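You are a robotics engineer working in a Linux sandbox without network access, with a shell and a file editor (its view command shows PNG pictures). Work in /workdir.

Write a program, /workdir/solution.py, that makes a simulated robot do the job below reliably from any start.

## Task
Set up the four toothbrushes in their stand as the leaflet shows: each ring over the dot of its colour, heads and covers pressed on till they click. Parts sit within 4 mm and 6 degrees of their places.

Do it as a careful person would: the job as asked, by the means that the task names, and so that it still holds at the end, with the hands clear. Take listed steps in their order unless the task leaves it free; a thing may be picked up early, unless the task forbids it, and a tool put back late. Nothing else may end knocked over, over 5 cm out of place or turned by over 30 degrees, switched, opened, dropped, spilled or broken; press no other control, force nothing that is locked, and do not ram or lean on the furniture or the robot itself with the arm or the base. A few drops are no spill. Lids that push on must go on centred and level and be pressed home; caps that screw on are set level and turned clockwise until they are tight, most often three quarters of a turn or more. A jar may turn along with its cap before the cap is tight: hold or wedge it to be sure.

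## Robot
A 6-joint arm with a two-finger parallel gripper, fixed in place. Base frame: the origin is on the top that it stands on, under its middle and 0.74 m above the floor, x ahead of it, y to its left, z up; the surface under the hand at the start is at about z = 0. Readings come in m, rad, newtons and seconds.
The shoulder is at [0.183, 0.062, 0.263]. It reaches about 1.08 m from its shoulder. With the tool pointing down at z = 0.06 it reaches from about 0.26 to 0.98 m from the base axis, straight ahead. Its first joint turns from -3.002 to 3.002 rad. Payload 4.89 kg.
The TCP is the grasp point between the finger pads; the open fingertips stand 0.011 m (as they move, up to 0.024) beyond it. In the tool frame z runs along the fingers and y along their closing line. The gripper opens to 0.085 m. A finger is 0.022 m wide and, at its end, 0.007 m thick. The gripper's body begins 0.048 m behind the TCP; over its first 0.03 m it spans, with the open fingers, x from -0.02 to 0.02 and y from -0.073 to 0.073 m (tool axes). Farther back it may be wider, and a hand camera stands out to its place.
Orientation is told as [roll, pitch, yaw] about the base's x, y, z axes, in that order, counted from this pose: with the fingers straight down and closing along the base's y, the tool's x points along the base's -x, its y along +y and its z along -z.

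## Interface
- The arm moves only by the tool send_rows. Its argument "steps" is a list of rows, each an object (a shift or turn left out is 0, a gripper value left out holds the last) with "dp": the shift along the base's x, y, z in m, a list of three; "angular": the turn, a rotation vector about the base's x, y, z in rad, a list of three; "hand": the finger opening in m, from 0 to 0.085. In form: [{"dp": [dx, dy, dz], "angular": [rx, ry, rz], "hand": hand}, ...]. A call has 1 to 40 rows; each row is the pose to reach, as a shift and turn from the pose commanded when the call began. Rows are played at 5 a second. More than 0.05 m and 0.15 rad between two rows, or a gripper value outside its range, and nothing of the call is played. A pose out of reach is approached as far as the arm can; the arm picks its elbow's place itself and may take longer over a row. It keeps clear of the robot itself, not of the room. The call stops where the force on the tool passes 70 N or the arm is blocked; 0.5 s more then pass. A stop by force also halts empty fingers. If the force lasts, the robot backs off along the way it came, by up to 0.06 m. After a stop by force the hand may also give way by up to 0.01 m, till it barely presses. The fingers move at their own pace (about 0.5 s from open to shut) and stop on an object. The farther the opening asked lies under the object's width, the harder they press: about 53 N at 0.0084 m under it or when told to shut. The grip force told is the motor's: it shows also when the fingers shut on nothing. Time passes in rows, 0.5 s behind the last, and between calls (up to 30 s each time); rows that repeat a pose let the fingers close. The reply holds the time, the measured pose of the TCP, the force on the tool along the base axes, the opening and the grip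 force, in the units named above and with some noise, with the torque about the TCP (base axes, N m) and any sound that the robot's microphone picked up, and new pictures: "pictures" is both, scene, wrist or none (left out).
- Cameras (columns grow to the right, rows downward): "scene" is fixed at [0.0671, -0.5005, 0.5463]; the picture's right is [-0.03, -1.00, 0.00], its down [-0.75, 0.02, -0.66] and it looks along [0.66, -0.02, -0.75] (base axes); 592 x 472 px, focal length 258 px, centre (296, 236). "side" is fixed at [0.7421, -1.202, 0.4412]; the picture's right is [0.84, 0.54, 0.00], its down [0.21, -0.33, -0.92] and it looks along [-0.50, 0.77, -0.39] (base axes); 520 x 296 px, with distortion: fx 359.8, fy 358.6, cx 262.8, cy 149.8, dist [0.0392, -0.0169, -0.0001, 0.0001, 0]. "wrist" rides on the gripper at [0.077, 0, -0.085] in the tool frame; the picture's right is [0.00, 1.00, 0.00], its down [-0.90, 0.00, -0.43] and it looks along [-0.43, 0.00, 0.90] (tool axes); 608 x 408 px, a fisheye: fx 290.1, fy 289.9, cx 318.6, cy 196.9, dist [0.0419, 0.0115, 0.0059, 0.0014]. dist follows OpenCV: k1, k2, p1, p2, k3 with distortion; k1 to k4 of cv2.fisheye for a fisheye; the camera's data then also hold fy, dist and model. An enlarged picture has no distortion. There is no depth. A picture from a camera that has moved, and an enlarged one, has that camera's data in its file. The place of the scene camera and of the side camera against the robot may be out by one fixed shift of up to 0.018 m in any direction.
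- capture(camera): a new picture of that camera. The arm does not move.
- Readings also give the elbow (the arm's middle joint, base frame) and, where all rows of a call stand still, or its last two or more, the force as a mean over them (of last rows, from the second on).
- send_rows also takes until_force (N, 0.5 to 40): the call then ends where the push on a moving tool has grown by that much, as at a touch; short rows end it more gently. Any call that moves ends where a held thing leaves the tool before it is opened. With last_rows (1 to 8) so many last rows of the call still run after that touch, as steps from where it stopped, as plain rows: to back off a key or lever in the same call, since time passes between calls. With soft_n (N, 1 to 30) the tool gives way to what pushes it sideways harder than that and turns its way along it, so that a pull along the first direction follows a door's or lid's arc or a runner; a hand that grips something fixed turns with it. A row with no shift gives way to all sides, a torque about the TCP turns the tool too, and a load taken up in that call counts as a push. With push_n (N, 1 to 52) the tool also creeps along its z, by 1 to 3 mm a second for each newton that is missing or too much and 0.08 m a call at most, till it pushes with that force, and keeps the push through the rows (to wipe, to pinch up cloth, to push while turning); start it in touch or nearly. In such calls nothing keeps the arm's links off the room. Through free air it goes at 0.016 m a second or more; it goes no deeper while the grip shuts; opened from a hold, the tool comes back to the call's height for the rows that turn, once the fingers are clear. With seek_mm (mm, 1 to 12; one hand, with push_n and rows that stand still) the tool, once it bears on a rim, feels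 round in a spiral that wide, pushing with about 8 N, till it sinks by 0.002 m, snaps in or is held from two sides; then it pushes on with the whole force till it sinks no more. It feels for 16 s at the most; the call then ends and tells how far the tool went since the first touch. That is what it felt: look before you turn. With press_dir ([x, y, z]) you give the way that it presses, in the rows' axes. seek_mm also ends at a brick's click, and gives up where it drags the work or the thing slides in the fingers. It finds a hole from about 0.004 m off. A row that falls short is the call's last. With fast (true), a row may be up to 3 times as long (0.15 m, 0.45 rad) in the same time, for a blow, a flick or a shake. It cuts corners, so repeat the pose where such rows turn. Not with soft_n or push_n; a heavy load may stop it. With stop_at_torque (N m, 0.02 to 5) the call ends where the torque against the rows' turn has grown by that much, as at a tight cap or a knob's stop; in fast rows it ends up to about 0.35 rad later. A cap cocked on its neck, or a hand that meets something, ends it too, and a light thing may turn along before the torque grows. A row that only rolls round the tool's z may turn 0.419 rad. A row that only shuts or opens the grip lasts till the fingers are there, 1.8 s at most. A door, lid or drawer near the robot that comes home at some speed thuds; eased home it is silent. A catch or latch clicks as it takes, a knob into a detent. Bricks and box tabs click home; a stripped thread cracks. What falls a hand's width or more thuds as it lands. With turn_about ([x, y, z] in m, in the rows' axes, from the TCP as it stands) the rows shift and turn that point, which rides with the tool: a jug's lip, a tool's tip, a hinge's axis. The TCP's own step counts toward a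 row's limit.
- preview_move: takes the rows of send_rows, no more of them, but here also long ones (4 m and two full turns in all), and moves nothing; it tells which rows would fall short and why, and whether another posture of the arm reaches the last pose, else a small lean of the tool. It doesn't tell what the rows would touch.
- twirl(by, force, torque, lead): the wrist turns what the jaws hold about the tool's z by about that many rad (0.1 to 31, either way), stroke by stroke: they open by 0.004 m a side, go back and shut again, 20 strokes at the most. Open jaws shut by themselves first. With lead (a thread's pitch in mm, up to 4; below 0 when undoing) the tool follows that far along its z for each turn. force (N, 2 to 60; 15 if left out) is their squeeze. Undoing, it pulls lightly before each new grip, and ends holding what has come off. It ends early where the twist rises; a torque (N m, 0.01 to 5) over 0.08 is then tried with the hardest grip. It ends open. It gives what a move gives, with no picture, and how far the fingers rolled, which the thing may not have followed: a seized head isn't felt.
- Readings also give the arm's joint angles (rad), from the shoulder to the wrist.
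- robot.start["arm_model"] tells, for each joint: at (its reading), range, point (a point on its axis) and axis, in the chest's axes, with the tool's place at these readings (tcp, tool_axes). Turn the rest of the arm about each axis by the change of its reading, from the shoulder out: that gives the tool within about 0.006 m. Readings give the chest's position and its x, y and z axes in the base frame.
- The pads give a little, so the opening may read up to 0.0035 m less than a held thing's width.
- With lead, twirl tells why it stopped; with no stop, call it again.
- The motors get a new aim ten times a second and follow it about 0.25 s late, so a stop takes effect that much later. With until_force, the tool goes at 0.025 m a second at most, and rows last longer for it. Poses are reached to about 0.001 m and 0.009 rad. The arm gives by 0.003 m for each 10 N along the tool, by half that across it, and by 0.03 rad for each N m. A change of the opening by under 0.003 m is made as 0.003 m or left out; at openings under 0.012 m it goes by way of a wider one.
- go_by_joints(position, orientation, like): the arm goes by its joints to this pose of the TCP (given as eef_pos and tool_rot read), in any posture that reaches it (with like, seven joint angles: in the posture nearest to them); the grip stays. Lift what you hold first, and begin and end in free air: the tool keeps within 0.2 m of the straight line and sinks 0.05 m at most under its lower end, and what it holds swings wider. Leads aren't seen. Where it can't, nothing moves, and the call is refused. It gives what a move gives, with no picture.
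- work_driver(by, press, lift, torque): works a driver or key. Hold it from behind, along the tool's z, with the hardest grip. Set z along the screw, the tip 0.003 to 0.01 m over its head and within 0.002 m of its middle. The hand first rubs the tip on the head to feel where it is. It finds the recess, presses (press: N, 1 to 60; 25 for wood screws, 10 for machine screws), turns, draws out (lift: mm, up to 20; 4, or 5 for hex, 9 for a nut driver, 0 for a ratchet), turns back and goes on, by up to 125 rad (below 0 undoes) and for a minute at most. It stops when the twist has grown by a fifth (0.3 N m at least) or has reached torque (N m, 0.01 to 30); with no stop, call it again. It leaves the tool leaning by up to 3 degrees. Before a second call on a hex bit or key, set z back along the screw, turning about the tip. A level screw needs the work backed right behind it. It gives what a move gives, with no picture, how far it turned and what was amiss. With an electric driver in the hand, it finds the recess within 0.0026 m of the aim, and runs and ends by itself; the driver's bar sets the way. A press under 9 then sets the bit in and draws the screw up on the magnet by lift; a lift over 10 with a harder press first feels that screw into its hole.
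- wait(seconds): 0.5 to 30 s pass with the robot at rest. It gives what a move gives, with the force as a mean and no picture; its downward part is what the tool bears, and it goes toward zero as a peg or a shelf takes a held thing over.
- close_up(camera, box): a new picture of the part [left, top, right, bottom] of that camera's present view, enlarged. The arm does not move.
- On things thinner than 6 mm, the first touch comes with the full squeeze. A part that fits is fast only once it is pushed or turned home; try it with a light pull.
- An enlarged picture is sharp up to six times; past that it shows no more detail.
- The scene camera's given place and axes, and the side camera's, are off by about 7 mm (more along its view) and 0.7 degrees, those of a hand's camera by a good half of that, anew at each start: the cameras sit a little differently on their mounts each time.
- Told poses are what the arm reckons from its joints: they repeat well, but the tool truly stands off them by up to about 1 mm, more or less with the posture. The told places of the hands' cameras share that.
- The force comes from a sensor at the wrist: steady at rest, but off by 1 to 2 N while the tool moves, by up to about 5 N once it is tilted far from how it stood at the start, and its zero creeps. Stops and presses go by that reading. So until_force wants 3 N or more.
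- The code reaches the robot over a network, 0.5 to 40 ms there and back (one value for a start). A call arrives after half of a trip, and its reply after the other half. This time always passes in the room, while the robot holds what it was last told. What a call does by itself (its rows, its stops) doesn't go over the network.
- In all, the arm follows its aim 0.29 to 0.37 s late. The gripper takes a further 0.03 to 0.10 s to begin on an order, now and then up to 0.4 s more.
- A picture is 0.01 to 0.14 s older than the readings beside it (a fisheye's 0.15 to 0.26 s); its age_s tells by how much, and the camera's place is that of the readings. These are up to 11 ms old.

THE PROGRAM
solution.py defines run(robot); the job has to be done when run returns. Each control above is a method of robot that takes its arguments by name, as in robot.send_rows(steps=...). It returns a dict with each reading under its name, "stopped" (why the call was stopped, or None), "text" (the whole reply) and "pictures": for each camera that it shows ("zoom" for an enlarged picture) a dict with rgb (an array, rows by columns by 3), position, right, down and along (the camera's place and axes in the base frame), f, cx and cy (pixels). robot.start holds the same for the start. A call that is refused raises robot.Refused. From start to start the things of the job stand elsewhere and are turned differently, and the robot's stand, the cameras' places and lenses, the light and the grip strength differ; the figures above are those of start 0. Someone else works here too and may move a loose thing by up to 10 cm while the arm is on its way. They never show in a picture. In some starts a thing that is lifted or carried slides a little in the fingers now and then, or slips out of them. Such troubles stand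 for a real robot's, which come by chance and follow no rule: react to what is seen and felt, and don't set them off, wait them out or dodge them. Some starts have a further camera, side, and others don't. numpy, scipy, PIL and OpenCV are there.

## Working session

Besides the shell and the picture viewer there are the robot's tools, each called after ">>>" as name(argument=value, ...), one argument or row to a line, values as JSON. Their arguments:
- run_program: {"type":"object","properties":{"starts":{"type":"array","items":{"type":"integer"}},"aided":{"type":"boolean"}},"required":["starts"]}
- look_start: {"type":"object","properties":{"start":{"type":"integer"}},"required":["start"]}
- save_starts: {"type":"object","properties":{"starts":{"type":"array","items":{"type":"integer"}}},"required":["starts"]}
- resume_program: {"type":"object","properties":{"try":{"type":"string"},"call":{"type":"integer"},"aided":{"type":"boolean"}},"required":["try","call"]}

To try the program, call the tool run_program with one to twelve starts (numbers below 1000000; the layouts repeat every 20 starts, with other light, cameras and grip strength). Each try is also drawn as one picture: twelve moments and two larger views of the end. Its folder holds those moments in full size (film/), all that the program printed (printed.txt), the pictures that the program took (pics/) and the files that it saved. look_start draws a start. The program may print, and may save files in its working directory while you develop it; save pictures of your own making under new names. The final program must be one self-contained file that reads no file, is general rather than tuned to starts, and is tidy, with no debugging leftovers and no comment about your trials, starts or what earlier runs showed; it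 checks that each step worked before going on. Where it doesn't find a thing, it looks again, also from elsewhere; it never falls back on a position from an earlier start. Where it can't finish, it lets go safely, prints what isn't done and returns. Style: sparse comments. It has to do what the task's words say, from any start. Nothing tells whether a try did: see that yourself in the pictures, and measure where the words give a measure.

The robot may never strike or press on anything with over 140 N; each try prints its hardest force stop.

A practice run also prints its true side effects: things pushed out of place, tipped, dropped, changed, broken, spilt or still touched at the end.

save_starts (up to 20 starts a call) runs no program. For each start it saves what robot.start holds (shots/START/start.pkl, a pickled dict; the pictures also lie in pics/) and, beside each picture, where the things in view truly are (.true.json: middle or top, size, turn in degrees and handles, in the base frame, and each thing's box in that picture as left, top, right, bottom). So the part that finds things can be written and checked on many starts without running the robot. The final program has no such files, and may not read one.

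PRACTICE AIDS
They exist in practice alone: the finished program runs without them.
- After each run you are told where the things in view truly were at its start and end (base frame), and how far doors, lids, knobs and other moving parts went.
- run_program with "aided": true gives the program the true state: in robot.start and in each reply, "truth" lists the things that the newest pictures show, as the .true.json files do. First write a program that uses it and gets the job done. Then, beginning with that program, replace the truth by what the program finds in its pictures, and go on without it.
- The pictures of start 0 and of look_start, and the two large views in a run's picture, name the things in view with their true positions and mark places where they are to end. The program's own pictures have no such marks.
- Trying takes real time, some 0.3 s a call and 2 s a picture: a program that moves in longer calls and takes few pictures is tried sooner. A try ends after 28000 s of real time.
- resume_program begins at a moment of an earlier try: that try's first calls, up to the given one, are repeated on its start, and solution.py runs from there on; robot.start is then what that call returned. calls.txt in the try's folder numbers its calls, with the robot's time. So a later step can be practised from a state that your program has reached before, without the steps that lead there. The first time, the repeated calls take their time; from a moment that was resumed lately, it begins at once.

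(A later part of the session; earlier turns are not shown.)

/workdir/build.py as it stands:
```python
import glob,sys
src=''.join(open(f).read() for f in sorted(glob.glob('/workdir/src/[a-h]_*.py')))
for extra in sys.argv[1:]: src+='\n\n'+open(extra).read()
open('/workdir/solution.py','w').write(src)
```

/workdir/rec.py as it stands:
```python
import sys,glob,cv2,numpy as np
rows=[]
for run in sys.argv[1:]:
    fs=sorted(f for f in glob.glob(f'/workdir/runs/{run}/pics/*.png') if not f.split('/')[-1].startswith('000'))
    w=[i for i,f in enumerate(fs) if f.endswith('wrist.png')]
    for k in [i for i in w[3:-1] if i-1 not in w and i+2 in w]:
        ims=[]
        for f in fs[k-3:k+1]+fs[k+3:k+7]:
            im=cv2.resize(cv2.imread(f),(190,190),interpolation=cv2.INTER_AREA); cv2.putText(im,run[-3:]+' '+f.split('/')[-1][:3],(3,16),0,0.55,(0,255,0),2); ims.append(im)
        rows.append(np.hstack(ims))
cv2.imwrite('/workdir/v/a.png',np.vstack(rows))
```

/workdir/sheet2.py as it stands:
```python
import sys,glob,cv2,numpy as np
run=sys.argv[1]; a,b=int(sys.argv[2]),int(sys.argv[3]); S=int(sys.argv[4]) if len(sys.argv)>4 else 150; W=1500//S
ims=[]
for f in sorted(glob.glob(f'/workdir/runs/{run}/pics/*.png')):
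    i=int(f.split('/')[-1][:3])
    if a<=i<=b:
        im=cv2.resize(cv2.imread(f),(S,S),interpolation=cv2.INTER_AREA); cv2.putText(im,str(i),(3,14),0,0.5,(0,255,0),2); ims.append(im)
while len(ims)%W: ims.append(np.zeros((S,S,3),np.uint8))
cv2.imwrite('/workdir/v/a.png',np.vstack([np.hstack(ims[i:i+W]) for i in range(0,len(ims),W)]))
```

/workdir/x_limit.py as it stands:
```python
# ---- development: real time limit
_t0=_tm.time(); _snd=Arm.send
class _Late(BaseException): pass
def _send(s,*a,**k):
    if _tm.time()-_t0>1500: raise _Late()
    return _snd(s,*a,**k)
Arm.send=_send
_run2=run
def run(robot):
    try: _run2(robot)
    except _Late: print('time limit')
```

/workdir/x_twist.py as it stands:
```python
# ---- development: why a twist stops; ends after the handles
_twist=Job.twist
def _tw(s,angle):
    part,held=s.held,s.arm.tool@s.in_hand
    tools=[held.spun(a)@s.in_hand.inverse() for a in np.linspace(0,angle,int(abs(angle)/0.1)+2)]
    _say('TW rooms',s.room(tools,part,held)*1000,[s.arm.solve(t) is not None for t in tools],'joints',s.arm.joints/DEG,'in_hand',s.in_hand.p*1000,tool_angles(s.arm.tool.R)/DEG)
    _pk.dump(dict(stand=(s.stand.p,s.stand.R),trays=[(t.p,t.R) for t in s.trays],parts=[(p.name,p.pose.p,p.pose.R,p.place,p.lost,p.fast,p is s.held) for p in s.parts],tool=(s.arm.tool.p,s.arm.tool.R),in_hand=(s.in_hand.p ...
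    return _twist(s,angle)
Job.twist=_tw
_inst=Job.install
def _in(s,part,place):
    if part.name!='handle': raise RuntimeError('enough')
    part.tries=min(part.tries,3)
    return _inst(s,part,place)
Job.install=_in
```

View /workdir/v/a.png

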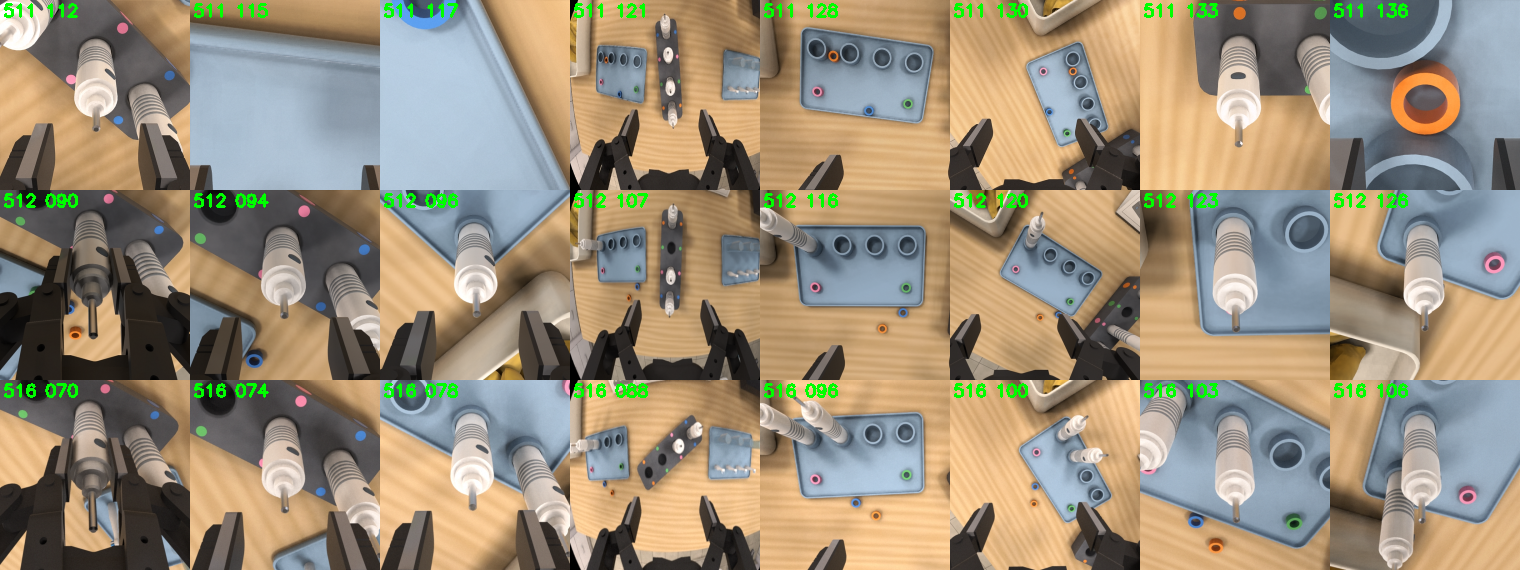

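>>> run_program(
  starts=[523,524,525,526,527,528,529,530,535,555],
)

```text
start 523: the program ran to its end; ended at 544 s after 351 calls; force stops 0; side effects: none; picture: runs/072_start523/film.png
truly, at the start (base frame, m): toothbrush stand middle [0.357, -0.539, 0.018], turned 174.0 degrees; toothbrush handle middle [0.31, -0.85, 0.078], turned 97.0 degrees; blue marker ring middle [0.498, -0.742, 0.004], turned 157.0 degrees; toothbrush handle middle [0.302, -0.79, 0.078], turned 97.0 degrees; pink marker ring middle [0.385, -0.84, 0.008], turned 97.0 degrees; toothbrush handle middle [0.295, -0.731, 0.078], turned 97.0 degrees; green marker ring middle [0.363, -0.662, 0.008], turned 97.0 degrees; toothbrush handle middle [0.288, -0.671, 0.078], turned 97.0 degrees; orange marker ring middle [0.461, -0.805, 0.004], turned 15.0 degrees; sonic brush head middle [0.374, -0.3, 0.037], turned 90.0 degrees; travel cover middle [0.297, -0.3, 0.047], turned 90.0 degrees; sonic brush head middle [0.374, -0.24, 0.037], turned 90.0 degrees; travel cover middle [0.297, -0.24, 0.047], turned 90.0 degrees; sonic brush head middle [0.374, -0.18, 0.037], turned 90.0 degrees; travel cover middle [0.297, -0.18, 0.047], turned 90.0 degrees; sonic brush head middle [0.374, -0.12, 0.037], turned 90.0 degrees
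truly, at the end (base frame, m): toothbrush stand middle [0.357, -0.539, 0.018], turned 174.0 degrees; toothbrush handle middle [0.387, -0.542, 0.082], turned 174.0 degrees; blue marker ring middle [0.447, -0.549, 0.13], turned -100.0 degrees; toothbrush handle middle [0.328, -0.537, 0.082], turned 175.0 degrees; pink marker ring middle [0.388, -0.543, 0.13], turned -158.0 degrees; toothbrush handle middle [0.447, -0.549, 0.082], turned 173.0 degrees; green marker ring middle [0.328, -0.537, 0.13], turned -147.0 degrees; toothbrush handle middle [0.268, -0.53, 0.082], turned 173.0 degrees; orange marker ring middle [0.268, -0.531, 0.13], turned 138.0 degrees; sonic brush head middle [0.268, -0.529, 0.168], turned 174.0 degrees; travel cover middle [0.268, -0.53, 0.163], turned 163.0 degrees; sonic brush head middle [0.447, -0.549, 0.168], turned 174.0 degrees; travel cover middle [0.447, -0.549, 0.163], turned 94.0 degrees; sonic brush head middle [0.328, -0.536, 0.168], turned 173.0 degrees; travel cover middle [0.328, -0.537, 0.163], turned 83.0 degrees; sonic brush head middle [0.387, -0.542, 0.168], turned 174.0 degrees

start 524: the program ran to its end; ended at 621 s after 385 calls; force stops 0; side effects: none; picture: runs/072_start524/film.png
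truly, at the start (base frame, m): toothbrush stand middle [0.396, -0.557, 0.018], turned 133.0 degrees; toothbrush handle middle [0.297, -0.93, 0.078], turned 90.0 degrees; blue marker ring middle [0.387, -0.869, 0.008], turned 63.0 degrees; toothbrush handle middle [0.297, -0.87, 0.078], turned 90.0 degrees; pink marker ring middle [0.373, -0.93, 0.008], turned 90.0 degrees; toothbrush handle middle [0.297, -0.81, 0.078], turned 90.0 degrees; green marker ring middle [0.373, -0.75, 0.008], turned 90.0 degrees; toothbrush handle middle [0.297, -0.75, 0.078], turned 90.0 degrees; orange marker ring middle [0.432, -0.857, 0.004], turned 3.0 degrees; sonic brush head middle [0.374, -0.35, 0.037], turned 90.0 degrees; travel cover middle [0.297, -0.35, 0.047], turned 90.0 degrees; sonic brush head middle [0.374, -0.29, 0.037], turned 90.0 degrees; travel cover middle [0.297, -0.29, 0.047], turned 90.0 degrees; sonic brush head middle [0.374, -0.23, 0.037], turned 90.0 degrees; travel cover middle [0.297, -0.23, 0.047], turned 90.0 degrees; sonic brush head middle [0.374, -0.17, 0.037], turned 90.0 degrees
truly, at the end (base frame, m): toothbrush stand middle [0.396, -0.557, 0.018], turned 133.0 degrees; toothbrush handle middle [0.458, -0.622, 0.082], turned 132.0 degrees; blue marker ring middle [0.458, -0.622, 0.13], turned 97.0 degrees; toothbrush handle middle [0.416, -0.578, 0.082], turned 132.0 degrees; pink marker ring middle [0.416, -0.579, 0.13], turned -126.0 degrees; toothbrush handle middle [0.375, -0.535, 0.082], turned 132.0 degrees; green marker ring middle [0.375, -0.534, 0.13], turned -177.0 degrees; toothbrush handle middle [0.334, -0.491, 0.082], turned 133.0 degrees; orange marker ring middle [0.334, -0.491, 0.13], turned 80.0 degrees; sonic brush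 head middle [0.335, -0.491, 0.168], turned 133.0 degrees; travel cover middle [0.334, -0.491, 0.163], turned 53.0 degrees; sonic brush head middle [0.376, -0.534, 0.168], turned 133.0 degrees; travel cover middle [0.375, -0.535, 0.163], turned 133.0 degrees; sonic brush head middle [0.417, -0.578, 0.168], turned 133.0 degrees; travel cover middle [0.416, -0.578, 0.163], turned 43.0 degrees; sonic brush head middle [0.458, -0.622, 0.168], turned 134.0 degrees

start 525: the program ran to its end; ended at 671 s after 422 calls; force stops 0; side effects: none; picture: runs/072_start525/film.png
truly, at the start (base frame, m): toothbrush stand middle [0.42, -0.538, 0.018], turned 67.0 degrees; toothbrush handle middle [0.293, -0.918, 0.078], turned 90.0 degrees; blue marker ring middle [0.448, -0.861, 0.004], turned -123.0 degrees; toothbrush handle middle [0.294, -0.858, 0.078], turned 90.0 degrees; pink marker ring middle [0.369, -0.918, 0.008], turned 90.0 degrees; toothbrush handle middle [0.294, -0.798, 0.078], turned 90.0 degrees; green marker ring middle [0.37, -0.738, 0.008], turned 90.0 degrees; toothbrush handle middle [0.294, -0.738, 0.078], turned 90.0 degrees; orange marker ring middle [0.448, -0.756, 0.004], turned -2.0 degrees; sonic brush head middle [0.374, -0.35, 0.037], turned 90.0 degrees; travel cover middle [0.297, -0.35, 0.047], turned 90.0 degrees; sonic brush head middle [0.374, -0.29, 0.037], turned 90.0 degrees; travel cover middle [0.297, -0.29, 0.047], turned 90.0 degrees; sonic brush head middle [0.374, -0.23, 0.037], turned 90.0 degrees; travel cover middle [0.297, -0.23, 0.047], turned 90.0 degrees; sonic brush head middle [0.374, -0.17, 0.037], turned 90.0 degrees
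truly, at the end (base frame, m): toothbrush stand middle [0.42, -0.538, 0.018], turned 67.0 degrees; toothbrush handle middle [0.384, -0.621, 0.082], turned 67.0 degrees; blue marker ring middle [0.385, -0.621, 0.13], turned -113.0 degrees; toothbrush handle middle [0.408, -0.566, 0.082], turned 67.0 degrees; pink marker ring middle [0.408, -0.567, 0.13], turned -3.0 degrees; toothbrush handle middle [0.432, -0.511, 0.082], turned 65.0 degrees; green marker ring middle [0.432, -0.511, 0.13], turned 137.0 degrees; toothbrush handle middle [0.455, -0.455, 0.082], turned 66.0 degrees; orange marker ring middle [0.455, -0.455, 0.13], turned -25.0 degrees; sonic brush head middle [0.455, -0.455, 0.168], turned 67.0 degrees; travel cover middle [0.455, -0.455, 0.163], turned 56.0 degrees; sonic brush head middle [0.432, -0.512, 0.168], turned 67.0 degrees; travel cover middle [0.432, -0.511, 0.163], turned 66.0 degrees; sonic brush head middle [0.409, -0.566, 0.168], turned 67.0 degrees; travel cover middle [0.408, -0.566, 0.163], turned 67.0 degrees; sonic brush head middle [0.385, -0.621, 0.168], turned 67.0 degrees

start 526: the program ran to its end; ended at 572 s after 368 calls; force stops 0; side effects: none; picture: runs/072_start526/film.png
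truly, at the start (base frame, m): toothbrush stand middle [0.323, -0.565, 0.018], turned 133.0 degrees; toothbrush handle middle [0.297, -0.93, 0.078], turned 90.0 degrees; blue marker ring middle [0.355, -0.801, 0.008], turned 137.0 degrees; toothbrush handle middle [0.297, -0.87, 0.078], turned 90.0 degrees; pink marker ring middle [0.373, -0.93, 0.008], turned 90.0 degrees; toothbrush handle middle [0.297, -0.81, 0.078], turned 90.0 degrees; green marker ring middle [0.373, -0.75, 0.008], turned 90.0 degrees; toothbrush handle middle [0.297, -0.75, 0.078], turned 90.0 degrees; orange marker ring middle [0.451, -0.833, 0.004], turned -3.0 degrees; sonic brush head middle [0.374, -0.35, 0.037], turned 90.0 degrees; travel cover middle [0.297, -0.35, 0.047], turned 90.0 degrees; sonic brush head middle [0.374, -0.29, 0.037], turned 90.0 degrees; travel cover middle [0.297, -0.29, 0.047], turned 90.0 degrees; sonic brush head middle [0.374, -0.23, 0.037], turned 90.0 degrees; travel cover middle [0.297, -0.23, 0.047], turned 90.0 degrees; sonic brush head middle [0.374, -0.17, 0.037], turned 90.0 degrees
truly, at the end (base frame, m): toothbrush stand middle [0.323, -0.565, 0.018], turned 133.0 degrees; toothbrush handle middle [0.385, -0.631, 0.082], turned 133.0 degrees; blue marker ring middle [0.385, -0.631, 0.13], turned 170.0 degrees; toothbrush handle middle [0.343, -0.588, 0.082], turned 132.0 degrees; pink marker ring middle [0.343, -0.587, 0.13], turned 173.0 degrees; toothbrush handle middle [0.301, -0.544, 0.082], turned 133.0 degrees; green marker ring middle [0.301, -0.544, 0.13], turned 147.0 degrees; toothbrush handle middle [0.261, -0.499, 0.082], turned 132.0 degrees; orange marker ring middle [0.261, -0.499, 0.13], turned 150.0 degrees; sonic brush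 head middle [0.262, -0.498, 0.168], turned 134.0 degrees; travel cover middle [0.261, -0.499, 0.163], turned 123.0 degrees; sonic brush head middle [0.302, -0.544, 0.168], turned 133.0 degrees; travel cover middle [0.301, -0.544, 0.163], turned 133.0 degrees; sonic brush head middle [0.343, -0.587, 0.168], turned 133.0 degrees; travel cover middle [0.343, -0.588, 0.163], turned 133.0 degrees; sonic brush head middle [0.385, -0.631, 0.168], turned 134.0 degrees

start 527: the program ran to its end; ended at 583 s after 378 calls; force stops 0; side effects: none; picture: runs/072_start527/film.png
truly, at the start (base frame, m): toothbrush stand middle [0.356, -0.527, 0.018], turned 50.0 degrees; toothbrush handle middle [0.297, -0.93, 0.078], turned 90.0 degrees; blue marker ring middle [0.354, -0.869, 0.008], turned -48.0 degrees; toothbrush handle middle [0.297, -0.87, 0.078], turned 90.0 degrees; pink marker ring middle [0.373, -0.93, 0.008], turned 90.0 degrees; toothbrush handle middle [0.297, -0.81, 0.078], turned 90.0 degrees; green marker ring middle [0.373, -0.75, 0.008], turned 90.0 degrees; toothbrush handle middle [0.297, -0.75, 0.078], turned 90.0 degrees; orange marker ring middle [0.445, -0.79, 0.004], turned -145.0 degrees; sonic brush head middle [0.374, -0.35, 0.037], turned 90.0 degrees; travel cover middle [0.297, -0.35, 0.047], turned 90.0 degrees; sonic brush head middle [0.374, -0.29, 0.037], turned 90.0 degrees; travel cover middle [0.297, -0.29, 0.047], turned 90.0 degrees; sonic brush head middle [0.374, -0.23, 0.037], turned 90.0 degrees; travel cover middle [0.297, -0.23, 0.047], turned 90.0 degrees; sonic brush head middle [0.374, -0.17, 0.037], turned 90.0 degrees
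truly, at the end (base frame, m): toothbrush stand middle [0.356, -0.527, 0.018], turned 50.0 degrees; toothbrush handle middle [0.297, -0.596, 0.082], turned 48.0 degrees; blue marker ring middle [0.297, -0.597, 0.13], turned -28.0 degrees; toothbrush handle middle [0.336, -0.55, 0.082], turned 50.0 degrees; pink marker ring middle [0.336, -0.549, 0.13], turned 69.0 degrees; toothbrush handle middle [0.375, -0.505, 0.082], turned 49.0 degrees; green marker ring middle [0.375, -0.505, 0.13], turned 100.0 degrees; toothbrush handle middle [0.413, -0.458, 0.082], turned 49.0 degrees; orange marker ring middle [0.414, -0.458, 0.13], turned 165.0 degrees; sonic brush head middle [0.414, -0.458, 0.168], turned 48.0 degrees; travel cover middle [0.413, -0.458, 0.163], turned 40.0 degrees; sonic brush head middle [0.375, -0.505, 0.168], turned 49.0 degrees; travel cover middle [0.375, -0.505, 0.163], turned -41.0 degrees; sonic brush head middle [0.336, -0.55, 0.168], turned 49.0 degrees; travel cover middle [0.336, -0.55, 0.163], turned 180.0 degrees; sonic brush head middle [0.298, -0.597, 0.168], turned 49.0 degrees

start 528: the program ran to its end; ended at 541 s after 352 calls; force stops 0; side effects: none; picture: runs/072_start528/film.png
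truly, at the start (base frame, m): toothbrush stand middle [0.394, -0.481, 0.018], turned 126.0 degrees; toothbrush handle middle [0.297, -0.88, 0.078], turned 90.0 degrees; blue marker ring middle [0.373, -0.76, 0.008], turned 90.0 degrees; toothbrush handle middle [0.297, -0.82, 0.078], turned 90.0 degrees; pink marker ring middle [0.373, -0.88, 0.008], turned 90.0 degrees; toothbrush handle middle [0.297, -0.76, 0.078], turned 90.0 degrees; green marker ring middle [0.373, -0.7, 0.008], turned 90.0 degrees; toothbrush handle middle [0.297, -0.7, 0.078], turned 90.0 degrees; orange marker ring middle [0.457, -0.798, 0.004], turned 159.0 degrees; sonic brush head middle [0.374, -0.3, 0.037], turned 90.0 degrees; travel cover middle [0.297, -0.3, 0.047], turned 90.0 degrees; sonic brush head middle [0.374, -0.24, 0.037], turned 90.0 degrees; travel cover middle [0.297, -0.24, 0.047], turned 90.0 degrees; sonic brush head middle [0.374, -0.18, 0.037], turned 90.0 degrees; travel cover middle [0.297, -0.18, 0.047], turned 90.0 degrees; sonic brush head middle [0.374, -0.12, 0.037], turned 90.0 degrees
truly, at the end (base frame, m): toothbrush stand middle [0.394, -0.481, 0.018], turned 126.0 degrees; toothbrush handle middle [0.446, -0.555, 0.082], turned 125.0 degrees; blue marker ring middle [0.447, -0.555, 0.13], turned 102.0 degrees; toothbrush handle middle [0.41, -0.506, 0.082], turned 126.0 degrees; pink marker ring middle [0.41, -0.506, 0.13], turned 176.0 degrees; toothbrush handle middle [0.377, -0.458, 0.082], turned 124.0 degrees; green marker ring middle [0.377, -0.458, 0.13], turned 165.0 degrees; toothbrush handle middle [0.342, -0.409, 0.082], turned 124.0 degrees; orange marker ring middle [0.341, -0.408, 0.13], turned 113.0 degrees; sonic brush head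 middle [0.342, -0.408, 0.168], turned 125.0 degrees; travel cover middle [0.342, -0.409, 0.163], turned 115.0 degrees; sonic brush head middle [0.377, -0.457, 0.168], turned 125.0 degrees; travel cover middle [0.377, -0.458, 0.163], turned 35.0 degrees; sonic brush head middle [0.411, -0.505, 0.168], turned 126.0 degrees; travel cover middle [0.41, -0.506, 0.163], turned 125.0 degrees; sonic brush head middle [0.447, -0.554, 0.168], turned 125.0 degrees

start 529: the program ran to its end; ended at 602 s after 355 calls; force stops 0; side effects: none; picture: runs/072_start529/film.png
truly, at the start (base frame, m): toothbrush stand middle [0.398, -0.478, 0.018], turned -123.0 degrees; toothbrush handle middle [0.297, -0.88, 0.078], turned 90.0 degrees; blue marker ring middle [0.451, -0.74, 0.004], turned -39.0 degrees; toothbrush handle middle [0.297, -0.82, 0.078], turned 90.0 degrees; pink marker ring middle [0.373, -0.88, 0.008], turned 90.0 degrees; toothbrush handle middle [0.297, -0.76, 0.078], turned 90.0 degrees; green marker ring middle [0.373, -0.7, 0.008], turned 90.0 degrees; toothbrush handle middle [0.297, -0.7, 0.078], turned 90.0 degrees; orange marker ring middle [0.457, -0.785, 0.004], turned -166.0 degrees; sonic brush head middle [0.374, -0.3, 0.037], turned 90.0 degrees; travel cover middle [0.297, -0.3, 0.047], turned 90.0 degrees; sonic brush head middle [0.374, -0.24, 0.037], turned 90.0 degrees; travel cover middle [0.297, -0.24, 0.047], turned 90.0 degrees; sonic brush head middle [0.374, -0.18, 0.037], turned 90.0 degrees; travel cover middle [0.297, -0.18, 0.047], turned 90.0 degrees; sonic brush head middle [0.374, -0.12, 0.037], turned 90.0 degrees
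truly, at the end (base frame, m): toothbrush stand middle [0.398, -0.478, 0.018], turned -123.0 degrees; toothbrush handle middle [0.349, -0.554, 0.082], turned -124.0 degrees; blue marker ring middle [0.447, -0.404, 0.13], turned 48.0 degrees; toothbrush handle middle [0.382, -0.504, 0.082], turned -123.0 degrees; pink marker ring middle [0.415, -0.454, 0.13], turned -114.0 degrees; toothbrush handle middle [0.415, -0.454, 0.082], turned -122.0 degrees; green marker ring middle [0.382, -0.504, 0.13], turned -143.0 degrees; toothbrush handle middle [0.448, -0.404, 0.082], turned -122.0 degrees; orange marker ring middle [0.349, -0.554, 0.13], turned -50.0 degrees; sonic brush head middle [0.447, -0.403, 0.168], turned -123.0 degrees; travel cover middle [0.448, -0.404, 0.163], turned -134.0 degrees; sonic brush head middle [0.415, -0.453, 0.168], turned -123.0 degrees; travel cover middle [0.415, -0.454, 0.163], turned -124.0 degrees; sonic brush head middle [0.382, -0.503, 0.168], turned -123.0 degrees; travel cover middle [0.382, -0.504, 0.163], turned -124.0 degrees; sonic brush head middle [0.348, -0.554, 0.168], turned -122.0 degrees

start 530: the program ran to its end; ended at 528 s after 357 calls; force stops 0; side effects: none; picture: runs/072_start530/film.png
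truly, at the start (base frame, m): toothbrush stand middle [0.324, -0.51, 0.018], turned 97.0 degrees; toothbrush handle middle [0.297, -0.88, 0.078], turned 90.0 degrees; blue marker ring middle [0.396, -0.755, 0.008], turned 163.0 degrees; toothbrush handle middle [0.297, -0.82, 0.078], turned 90.0 degrees; pink marker ring middle [0.373, -0.88, 0.008], turned 90.0 degrees; toothbrush handle middle [0.297, -0.76, 0.078], turned 90.0 degrees; green marker ring middle [0.373, -0.7, 0.008], turned 90.0 degrees; toothbrush handle middle [0.297, -0.7, 0.078], turned 90.0 degrees; orange marker ring middle [0.373, -0.82, 0.008], turned 90.0 degrees; sonic brush head middle [0.374, -0.3, 0.037], turned 90.0 degrees; travel cover middle [0.297, -0.3, 0.047], turned 90.0 degrees; sonic brush head middle [0.374, -0.24, 0.037], turned 90.0 degrees; travel cover middle [0.297, -0.24, 0.047], turned 90.0 degrees; sonic brush head middle [0.374, -0.18, 0.037], turned 90.0 degrees; travel cover middle [0.297, -0.18, 0.047], turned 90.0 degrees; sonic brush head middle [0.374, -0.12, 0.037], turned 90.0 degrees
truly, at the end (base frame, m): toothbrush stand middle [0.324, -0.51, 0.018], turned 97.0 degrees; toothbrush handle middle [0.335, -0.6, 0.082], turned 97.0 degrees; blue marker ring middle [0.335, -0.601, 0.13], turned -160.0 degrees; toothbrush handle middle [0.328, -0.54, 0.082], turned 96.0 degrees; pink marker ring middle [0.328, -0.541, 0.13], turned 137.0 degrees; toothbrush handle middle [0.32, -0.48, 0.082], turned 98.0 degrees; green marker ring middle [0.32, -0.48, 0.13], turned 151.0 degrees; toothbrush handle middle [0.313, -0.421, 0.082], turned 95.0 degrees; orange marker ring middle [0.313, -0.421, 0.13], turned 105.0 degrees; sonic brush head middle [0.313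, -0.421, 0.168], turned 97.0 degrees; travel cover middle [0.313, -0.421, 0.163], turned 17.0 degrees; sonic brush head middle [0.32, -0.48, 0.168], turned 97.0 degrees; travel cover middle [0.32, -0.48, 0.163], turned 97.0 degrees; sonic brush head middle [0.328, -0.54, 0.168], turned 97.0 degrees; travel cover middle [0.328, -0.54, 0.163], turned 97.0 degrees; sonic brush head middle [0.336, -0.6, 0.168], turned 96.0 degrees

start 535: the program ran to its end; ended at 656 s after 382 calls; force stops 0; side effects: none; picture: runs/072_start535/film.png
truly, at the start (base frame, m): toothbrush stand middle [0.345, -0.506, 0.018], turned -20.0 degrees; toothbrush handle middle [0.228, -0.841, 0.078], turned 77.0 degrees; blue marker ring middle [0.353, -0.743, 0.008], turned 51.0 degrees; toothbrush handle middle [0.241, -0.783, 0.078], turned 77.0 degrees; pink marker ring middle [0.302, -0.858, 0.008], turned 77.0 degrees; toothbrush handle middle [0.254, -0.724, 0.078], turned 77.0 degrees; green marker ring middle [0.342, -0.683, 0.008], turned 77.0 degrees; toothbrush handle middle [0.268, -0.666, 0.078], turned 77.0 degrees; orange marker ring middle [0.359, -0.824, 0.004], turned -17.0 degrees; sonic brush head middle [0.319, -0.305, 0.037], turned 85.0 degrees; travel cover middle [0.242, -0.298, 0.047], turned 85.0 degrees; sonic brush head middle [0.324, -0.245, 0.037], turned 85.0 degrees; travel cover middle [0.248, -0.238, 0.047], turned 85.0 degrees; sonic brush head middle [0.329, -0.185, 0.037], turned 85.0 degrees; travel cover middle [0.253, -0.178, 0.047], turned 85.0 degrees; sonic brush head middle [0.335, -0.125, 0.037], turned 85.0 degrees
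truly, at the end (base frame, m): toothbrush stand middle [0.345, -0.506, 0.018], turned -20.0 degrees; toothbrush handle middle [0.373, -0.516, 0.082], turned -20.0 degrees; blue marker ring middle [0.262, -0.474, 0.13], turned -48.0 degrees; toothbrush handle middle [0.43, -0.537, 0.082], turned -19.0 degrees; pink marker ring middle [0.317, -0.495, 0.13], turned -96.0 degrees; toothbrush handle middle [0.317, -0.494, 0.082], turned -21.0 degrees; green marker ring middle [0.373, -0.516, 0.13], turned -54.0 degrees; toothbrush handle middle [0.261, -0.474, 0.082], turned -20.0 degrees; orange marker ring middle [0.43, -0.538, 0.13], turned -56.0 degrees; sonic brush head middle [0.261, -0.475, 0.168], turned -21.0 degrees; travel cover middle [0.261, -0.474, 0.163], turned -107.0 degrees; sonic brush head middle [0.317, -0.495, 0.168], turned -21.0 degrees; travel cover middle [0.317, -0.494, 0.163], turned -22.0 degrees; sonic brush head middle [0.43, -0.538, 0.168], turned -20.0 degrees; travel cover middle [0.43, -0.537, 0.163], turned 11.0 degrees; sonic brush head middle [0.373, -0.516, 0.168], turned -21.0 degrees

start 555: the program ran to its end; ended at 637 s after 394 calls; force stops 0; side effects: none; picture: runs/072_start555/film.png
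truly, at the start (base frame, m): toothbrush stand middle [0.345, -0.506, 0.018], turned -20.0 degrees; toothbrush handle middle [0.227, -0.842, 0.078], turned 77.0 degrees; blue marker ring middle [0.352, -0.743, 0.008], turned 51.0 degrees; toothbrush handle middle [0.241, -0.783, 0.078], turned 77.0 degrees; pink marker ring middle [0.301, -0.858, 0.008], turned 77.0 degrees; toothbrush handle middle [0.254, -0.725, 0.078], turned 77.0 degrees; green marker ring middle [0.341, -0.683, 0.008], turned 77.0 degrees; toothbrush handle middle [0.267, -0.666, 0.078], turned 77.0 degrees; orange marker ring middle [0.359, -0.824, 0.004], turned -17.0 degrees; sonic brush head middle [0.319, -0.305, 0.037], turned 85.0 degrees; travel cover middle [0.242, -0.298, 0.047], turned 85.0 degrees; sonic brush head middle [0.324, -0.245, 0.037], turned 85.0 degrees; travel cover middle [0.247, -0.238, 0.047], turned 85.0 degrees; sonic brush head middle [0.329, -0.185, 0.037], turned 85.0 degrees; travel cover middle [0.253, -0.178, 0.047], turned 85.0 degrees; sonic brush head middle [0.335, -0.125, 0.037], turned 85.0 degrees
truly, at the end (base frame, m): toothbrush stand middle [0.345, -0.506, 0.018], turned -20.0 degrees; toothbrush handle middle [0.374, -0.516, 0.082], turned -19.0 degrees; blue marker ring middle [0.261, -0.474, 0.13], turned -26.0 degrees; toothbrush handle middle [0.429, -0.537, 0.082], turned -19.0 degrees; pink marker ring middle [0.317, -0.495, 0.13], turned -73.0 degrees; toothbrush handle middle [0.317, -0.495, 0.082], turned -19.0 degrees; green marker ring middle [0.373, -0.516, 0.13], turned 6.0 degrees; toothbrush handle middle [0.261, -0.474, 0.082], turned -20.0 degrees; orange marker ring middle [0.429, -0.537, 0.13], turned -86.0 degrees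; sonic brush head middle [0.261, -0.475, 0.168], turned -21.0 degrees; travel cover middle [0.261, -0.474, 0.163], turned -100.0 degrees; sonic brush head middle [0.317, -0.495, 0.168], turned -20.0 degrees; travel cover middle [0.317, -0.495, 0.163], turned -110.0 degrees; sonic brush head middle [0.429, -0.538, 0.168], turned -19.0 degrees; travel cover middle [0.429, -0.537, 0.163], turned -99.0 degrees; sonic brush head middle [0.373, -0.516, 0.168], turned -21.0 degrees
```

```bash
cd /workdir && md5sum solution.py runs/072_start523/solution.py && cat runs/072_start*/printed.txt | wc -c && grep -c capture runs/072_start*/calls.txt && python3 - <<'E'
import glob,cv2,numpy as np
ims=[]
for d in sorted(glob.glob('runs/072_start*')):
    f=sorted(glob.glob(d+'/pics/*wrist.png'))[-1]; im=cv2.imread(f)[20:300,130:500]
    im=cv2.resize(im,(370,280)); cv2.putText(im,d[-3:],(3,20),0,0.7,(0,255,0),2); ims.append(im)
ims+=[ims[0]*0]*2
cv2.imwrite('v/b.png',np.vstack([np.hstack(ims[i:i+4]) for i in (0,4,8)]))
E
python3 rec.py $(cd runs; for d in 072_start*; do [ $(grep -c capture $d/calls.txt) -gt 4 ] && echo $d; done); grep -n -E "open\(|pickle|truth|imwrite|^import|^from" solution.py
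```

```text
afe049248fa4d654e30faa7a339fe17d  solution.py
afe049248fa4d654e30faa7a339fe17d  runs/072_start523/solution.py
0
runs/072_start523/calls.txt:4
runs/072_start524/calls.txt:7
runs/072_start525/calls.txt:7
runs/072_start526/calls.txt:4
runs/072_start527/calls.txt:4
runs/072_start528/calls.txt:4
runs/072_start529/calls.txt:4
runs/072_start530/calls.txt:4
runs/072_start535/calls.txt:4
runs/072_start555/calls.txt:4
2:import itertools
3:from contextlib import suppress
4:from dataclasses import dataclass
6:import cv2
7:import numpy as np
8:from scipy.interpolate import interp1d
9:from scipy.optimize import least_squares
10:from scipy.spatial.transform import Rotation
1282:    def is_open(self, point):
1323:        fits = [refine(shape, pose, views, spread) for pose, _ in found if self.is_open(pose.at(shape.length / 2))]
```

View /workdir/v/b.png

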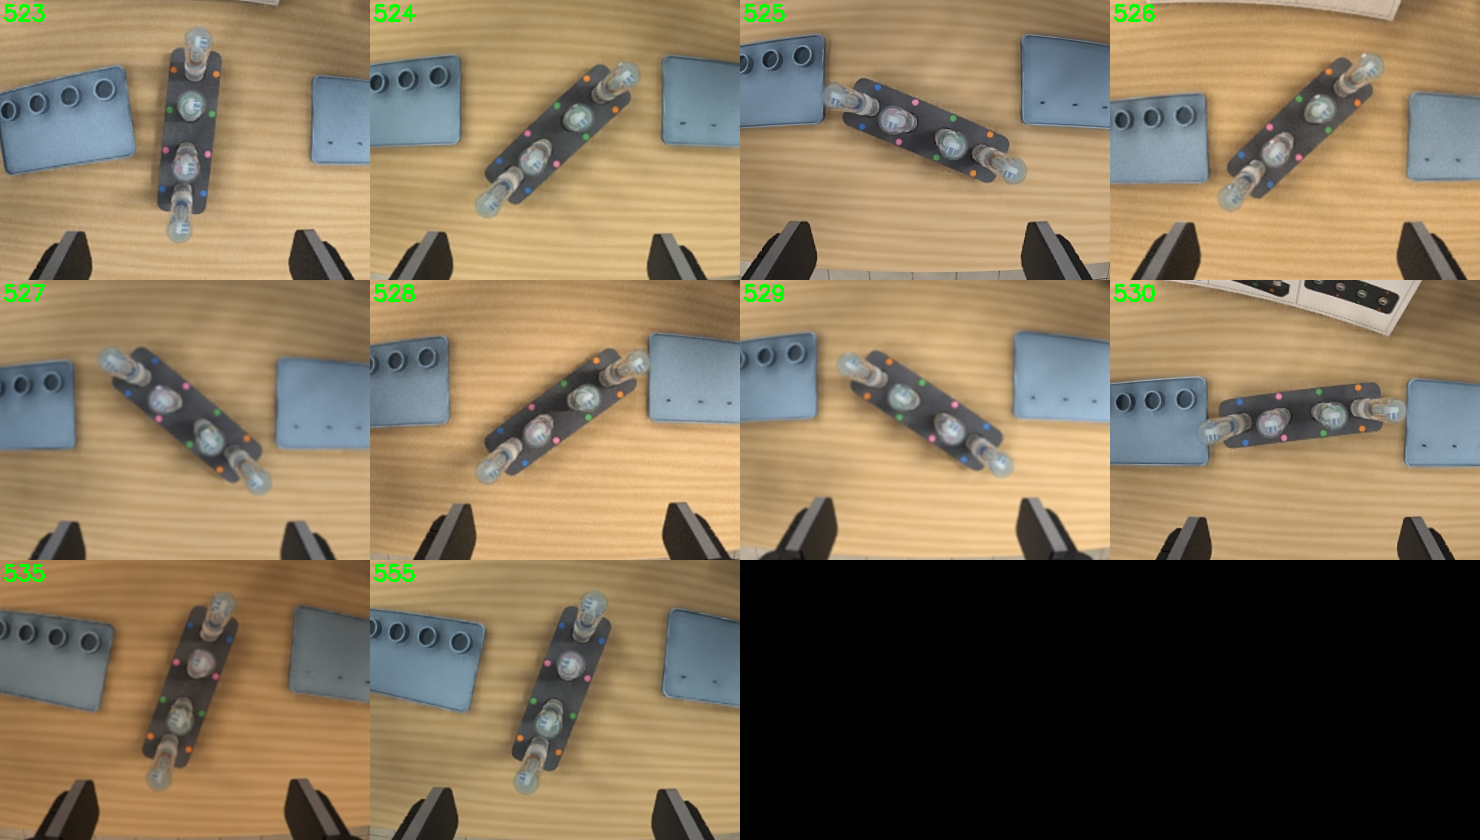

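View /workdir/v/a.png

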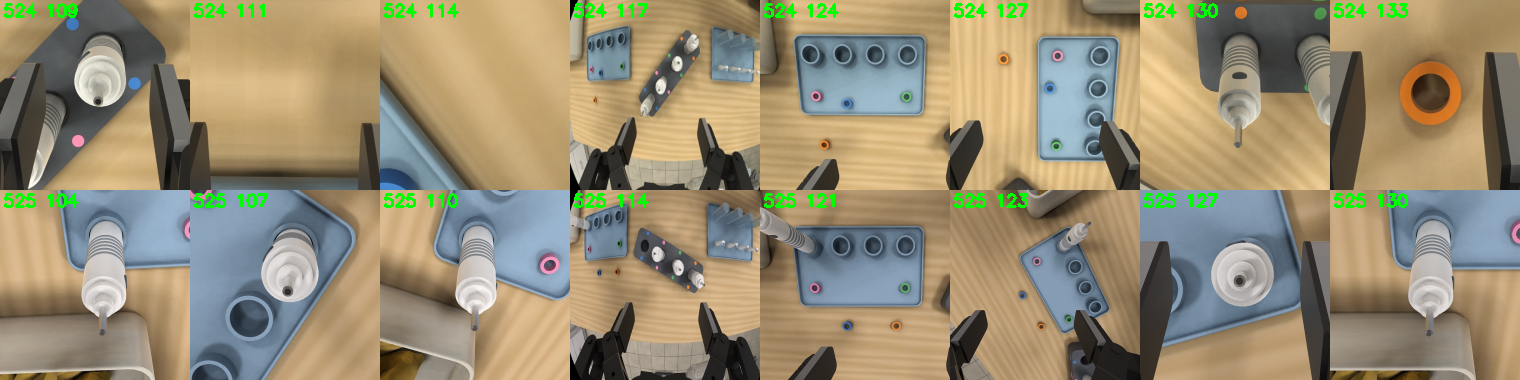

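```bash
cd /workdir && python3 sheet2.py 072_start525 88 185 185 && sed -n 94,116p runs/072_start525/calls.txt | tr '\n' ';'
```

```text
94 187.3 s send_rows;95 187.3 s capture;96 191.6 s send_rows;97 191.6 s close_up;98 195.9 s send_rows;99 195.9 s close_up;100 203.7 s send_rows;101 208.3 s send_rows;102 208.3 s close_up;103 215.4 s send_rows;104 215.4 s close_up;105 219.3 s send_rows;106 219.3 s close_up;107 225.4 s send_rows;108 227.6 s send_rows;109 227.6 s close_up;110 234.6 s send_rows;111 234.6 s close_up;112 241.6 s send_rows;113 241.6 s close_up;114 247.7 s send_rows;115 249.8 s send_rows;116 249.8 s close_up;
```

View /workdir/v/a.png

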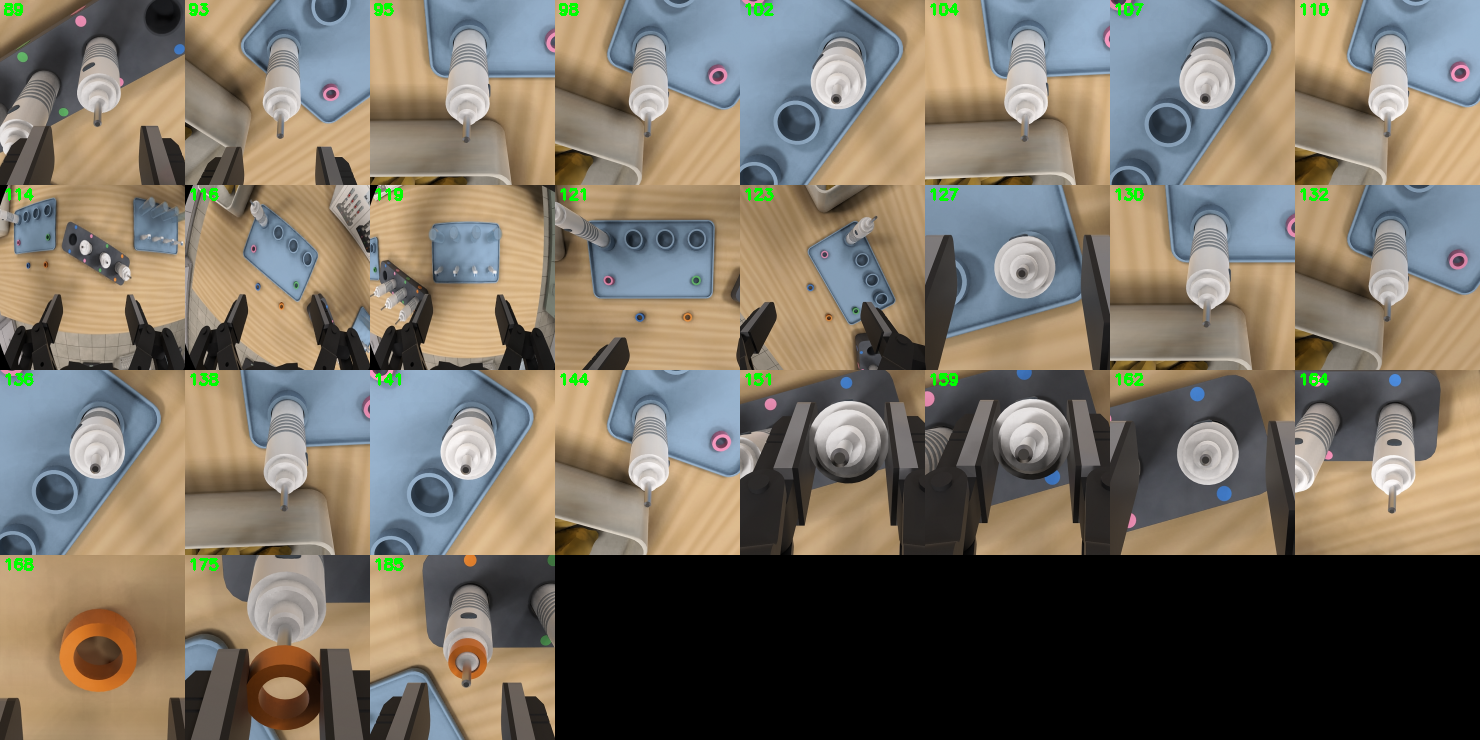

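```bash
cd /workdir && sed -i '/part.tries=min/d' x_twist.py && python3 build.py dbg.py x_twist.py x_limit.py
```

```text
(no output)
```

>>> run_program(
  starts=[525,5],
  aided=true,
)

```text
start 525: the program ran to its end; ended at 207 s after 107 calls; force stops 0; side effects: none; picture: runs/073_start525/film.png
truly, at the start (base frame, m): toothbrush stand middle [0.42, -0.538, 0.018], turned 67.0 degrees; toothbrush handle middle [0.293, -0.918, 0.078], turned 90.0 degrees; blue marker ring middle [0.448, -0.861, 0.004], turned -123.0 degrees; toothbrush handle middle [0.294, -0.858, 0.078], turned 90.0 degrees; pink marker ring middle [0.369, -0.918, 0.008], turned 90.0 degrees; toothbrush handle middle [0.294, -0.798, 0.078], turned 90.0 degrees; green marker ring middle [0.37, -0.738, 0.008], turned 90.0 degrees; toothbrush handle middle [0.294, -0.738, 0.078], turned 90.0 degrees; orange marker ring middle [0.448, -0.756, 0.004], turned -2.0 degrees; sonic brush head middle [0.374, -0.35, 0.037], turned 90.0 degrees; travel cover middle [0.297, -0.35, 0.047], turned 90.0 degrees; sonic brush head middle [0.374, -0.29, 0.037], turned 90.0 degrees; travel cover middle [0.297, -0.29, 0.047], turned 90.0 degrees; sonic brush head middle [0.374, -0.23, 0.037], turned 90.0 degrees; travel cover middle [0.297, -0.23, 0.047], turned 90.0 degrees; sonic brush head middle [0.374, -0.17, 0.037], turned 90.0 degrees
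truly, at the end (base frame, m): toothbrush stand middle [0.42, -0.538, 0.018], turned 67.0 degrees; toothbrush handle middle [0.385, -0.622, 0.082], turned 67.0 degrees; blue marker ring middle [0.448, -0.861, 0.004], turned -123.0 degrees; toothbrush handle middle [0.409, -0.566, 0.082], turned 66.0 degrees; pink marker ring middle [0.369, -0.918, 0.008], turned 90.0 degrees; toothbrush handle middle [0.431, -0.51, 0.082], turned 65.0 degrees; green marker ring middle [0.37, -0.738, 0.008], turned 90.0 degrees; toothbrush handle middle [0.455, -0.455, 0.082], turned 65.0 degrees; orange marker ring middle [0.448, -0.756, 0.004], turned -2.0 degrees; sonic brush head middle [0.374, -0.35, 0.037], turned 90.0 degrees; travel cover middle [0.297, -0.35, 0.047], turned 90.0 degrees; sonic brush head middle [0.374, -0.29, 0.037], turned 90.0 degrees; travel cover middle [0.297, -0.29, 0.047], turned 90.0 degrees; sonic brush head middle [0.374, -0.23, 0.037], turned 90.0 degrees; travel cover middle [0.297, -0.23, 0.047], turned 90.0 degrees; sonic brush head middle [0.374, -0.17, 0.037], turned 90.0 degrees
The job is not finished: enough.
The ring of the blue brush is not done: it was not put on.
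The head of the blue brush is not done: it was not put on.
The cover of the blue brush is not done: it was not put on.
The ring of the pink brush is not done: it was not put on.
The head of the pink brush is not done: it was not put on.
The cover of the pink brush is not done: it was not put on.
The ring of the green brush is not done: it was not put on.
The head of the green brush is not done: it was not put on.
The cover of the green brush is not done: it was not put on.
The ring of the orange brush is not done: it was not put on.
The head of the orange brush is not done: it was not put on.
The cover of the orange brush is not done: it was not put on.
real 213 s, cpu 17 s, pictures 35

start 5: the program ran to its end; ended at 213 s after 111 calls; force stops 0; side effects: none; picture: runs/073_start5/film.png
truly, at the start (base frame, m): toothbrush stand middle [0.42, -0.538, 0.018], turned 67.0 degrees; toothbrush handle middle [0.293, -0.918, 0.078], turned 90.0 degrees; blue marker ring middle [0.448, -0.861, 0.004], turned -123.0 degrees; toothbrush handle middle [0.294, -0.858, 0.078], turned 90.0 degrees; pink marker ring middle [0.369, -0.918, 0.008], turned 90.0 degrees; toothbrush handle middle [0.294, -0.798, 0.078], turned 90.0 degrees; green marker ring middle [0.37, -0.738, 0.008], turned 90.0 degrees; toothbrush handle middle [0.294, -0.738, 0.078], turned 90.0 degrees; orange marker ring middle [0.448, -0.756, 0.004], turned -2.0 degrees; sonic brush head middle [0.374, -0.35, 0.037], turned 90.0 degrees; travel cover middle [0.297, -0.35, 0.047], turned 90.0 degrees; sonic brush head middle [0.374, -0.29, 0.037], turned 90.0 degrees; travel cover middle [0.297, -0.29, 0.047], turned 90.0 degrees; sonic brush head middle [0.374, -0.23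, 0.037], turned 90.0 degrees; travel cover middle [0.297, -0.23, 0.047], turned 90.0 degrees; sonic brush head middle [0.374, -0.17, 0.037], turned 90.0 degrees
truly, at the end (base frame, m): toothbrush stand middle [0.42, -0.538, 0.018], turned 67.0 degrees; toothbrush handle middle [0.386, -0.622, 0.082], turned 68.0 degrees; blue marker ring middle [0.448, -0.861, 0.004], turned -123.0 degrees; toothbrush handle middle [0.408, -0.566, 0.082], turned 67.0 degrees; pink marker ring middle [0.369, -0.918, 0.008], turned 90.0 degrees; toothbrush handle middle [0.431, -0.511, 0.082], turned 67.0 degrees; green marker ring middle [0.37, -0.738, 0.008], turned 90.0 degrees; toothbrush handle middle [0.454, -0.456, 0.082], turned 67.0 degrees; orange marker ring middle [0.448, -0.756, 0.004], turned -2.0 degrees; sonic brush head middle [0.374, -0.35, 0.037], turned 90.0 degrees; travel cover middle [0.297, -0.35, 0.047], turned 90.0 degrees; sonic brush head middle [0.374, -0.29, 0.037], turned 90.0 degrees; travel cover middle [0.297, -0.29, 0.047], turned 90.0 degrees; sonic brush head middle [0.374, -0.23, 0.037], turned 90.0 degrees; travel cover middle [0.297, -0.23, 0.047], turned 90.0 degrees; sonic brush head middle [0.374, -0.17, 0.037], turned 90.0 degrees
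The job is not finished: enough.
The ring of the blue brush is not done: it was not put on.
The head of the blue brush is not done: it was not put on.
The cover of the blue brush is not done: it was not put on.
The ring of the pink brush is not done: it was not put on.
The head of the pink brush is not done: it was not put on.
The cover of the pink brush is not done: it was not put on.
The ring of the green brush is not done: it was not put on.
The head of the green brush is not done: it was not put on.
The cover of the green brush is not done: it was not put on.
The ring of the orange brush is not done: it was not put on.
The head of the orange brush is not done: it was not put on.
The cover of the orange brush is not done: it was not put on.
real 219 s, cpu 16 s, pictures 35
```

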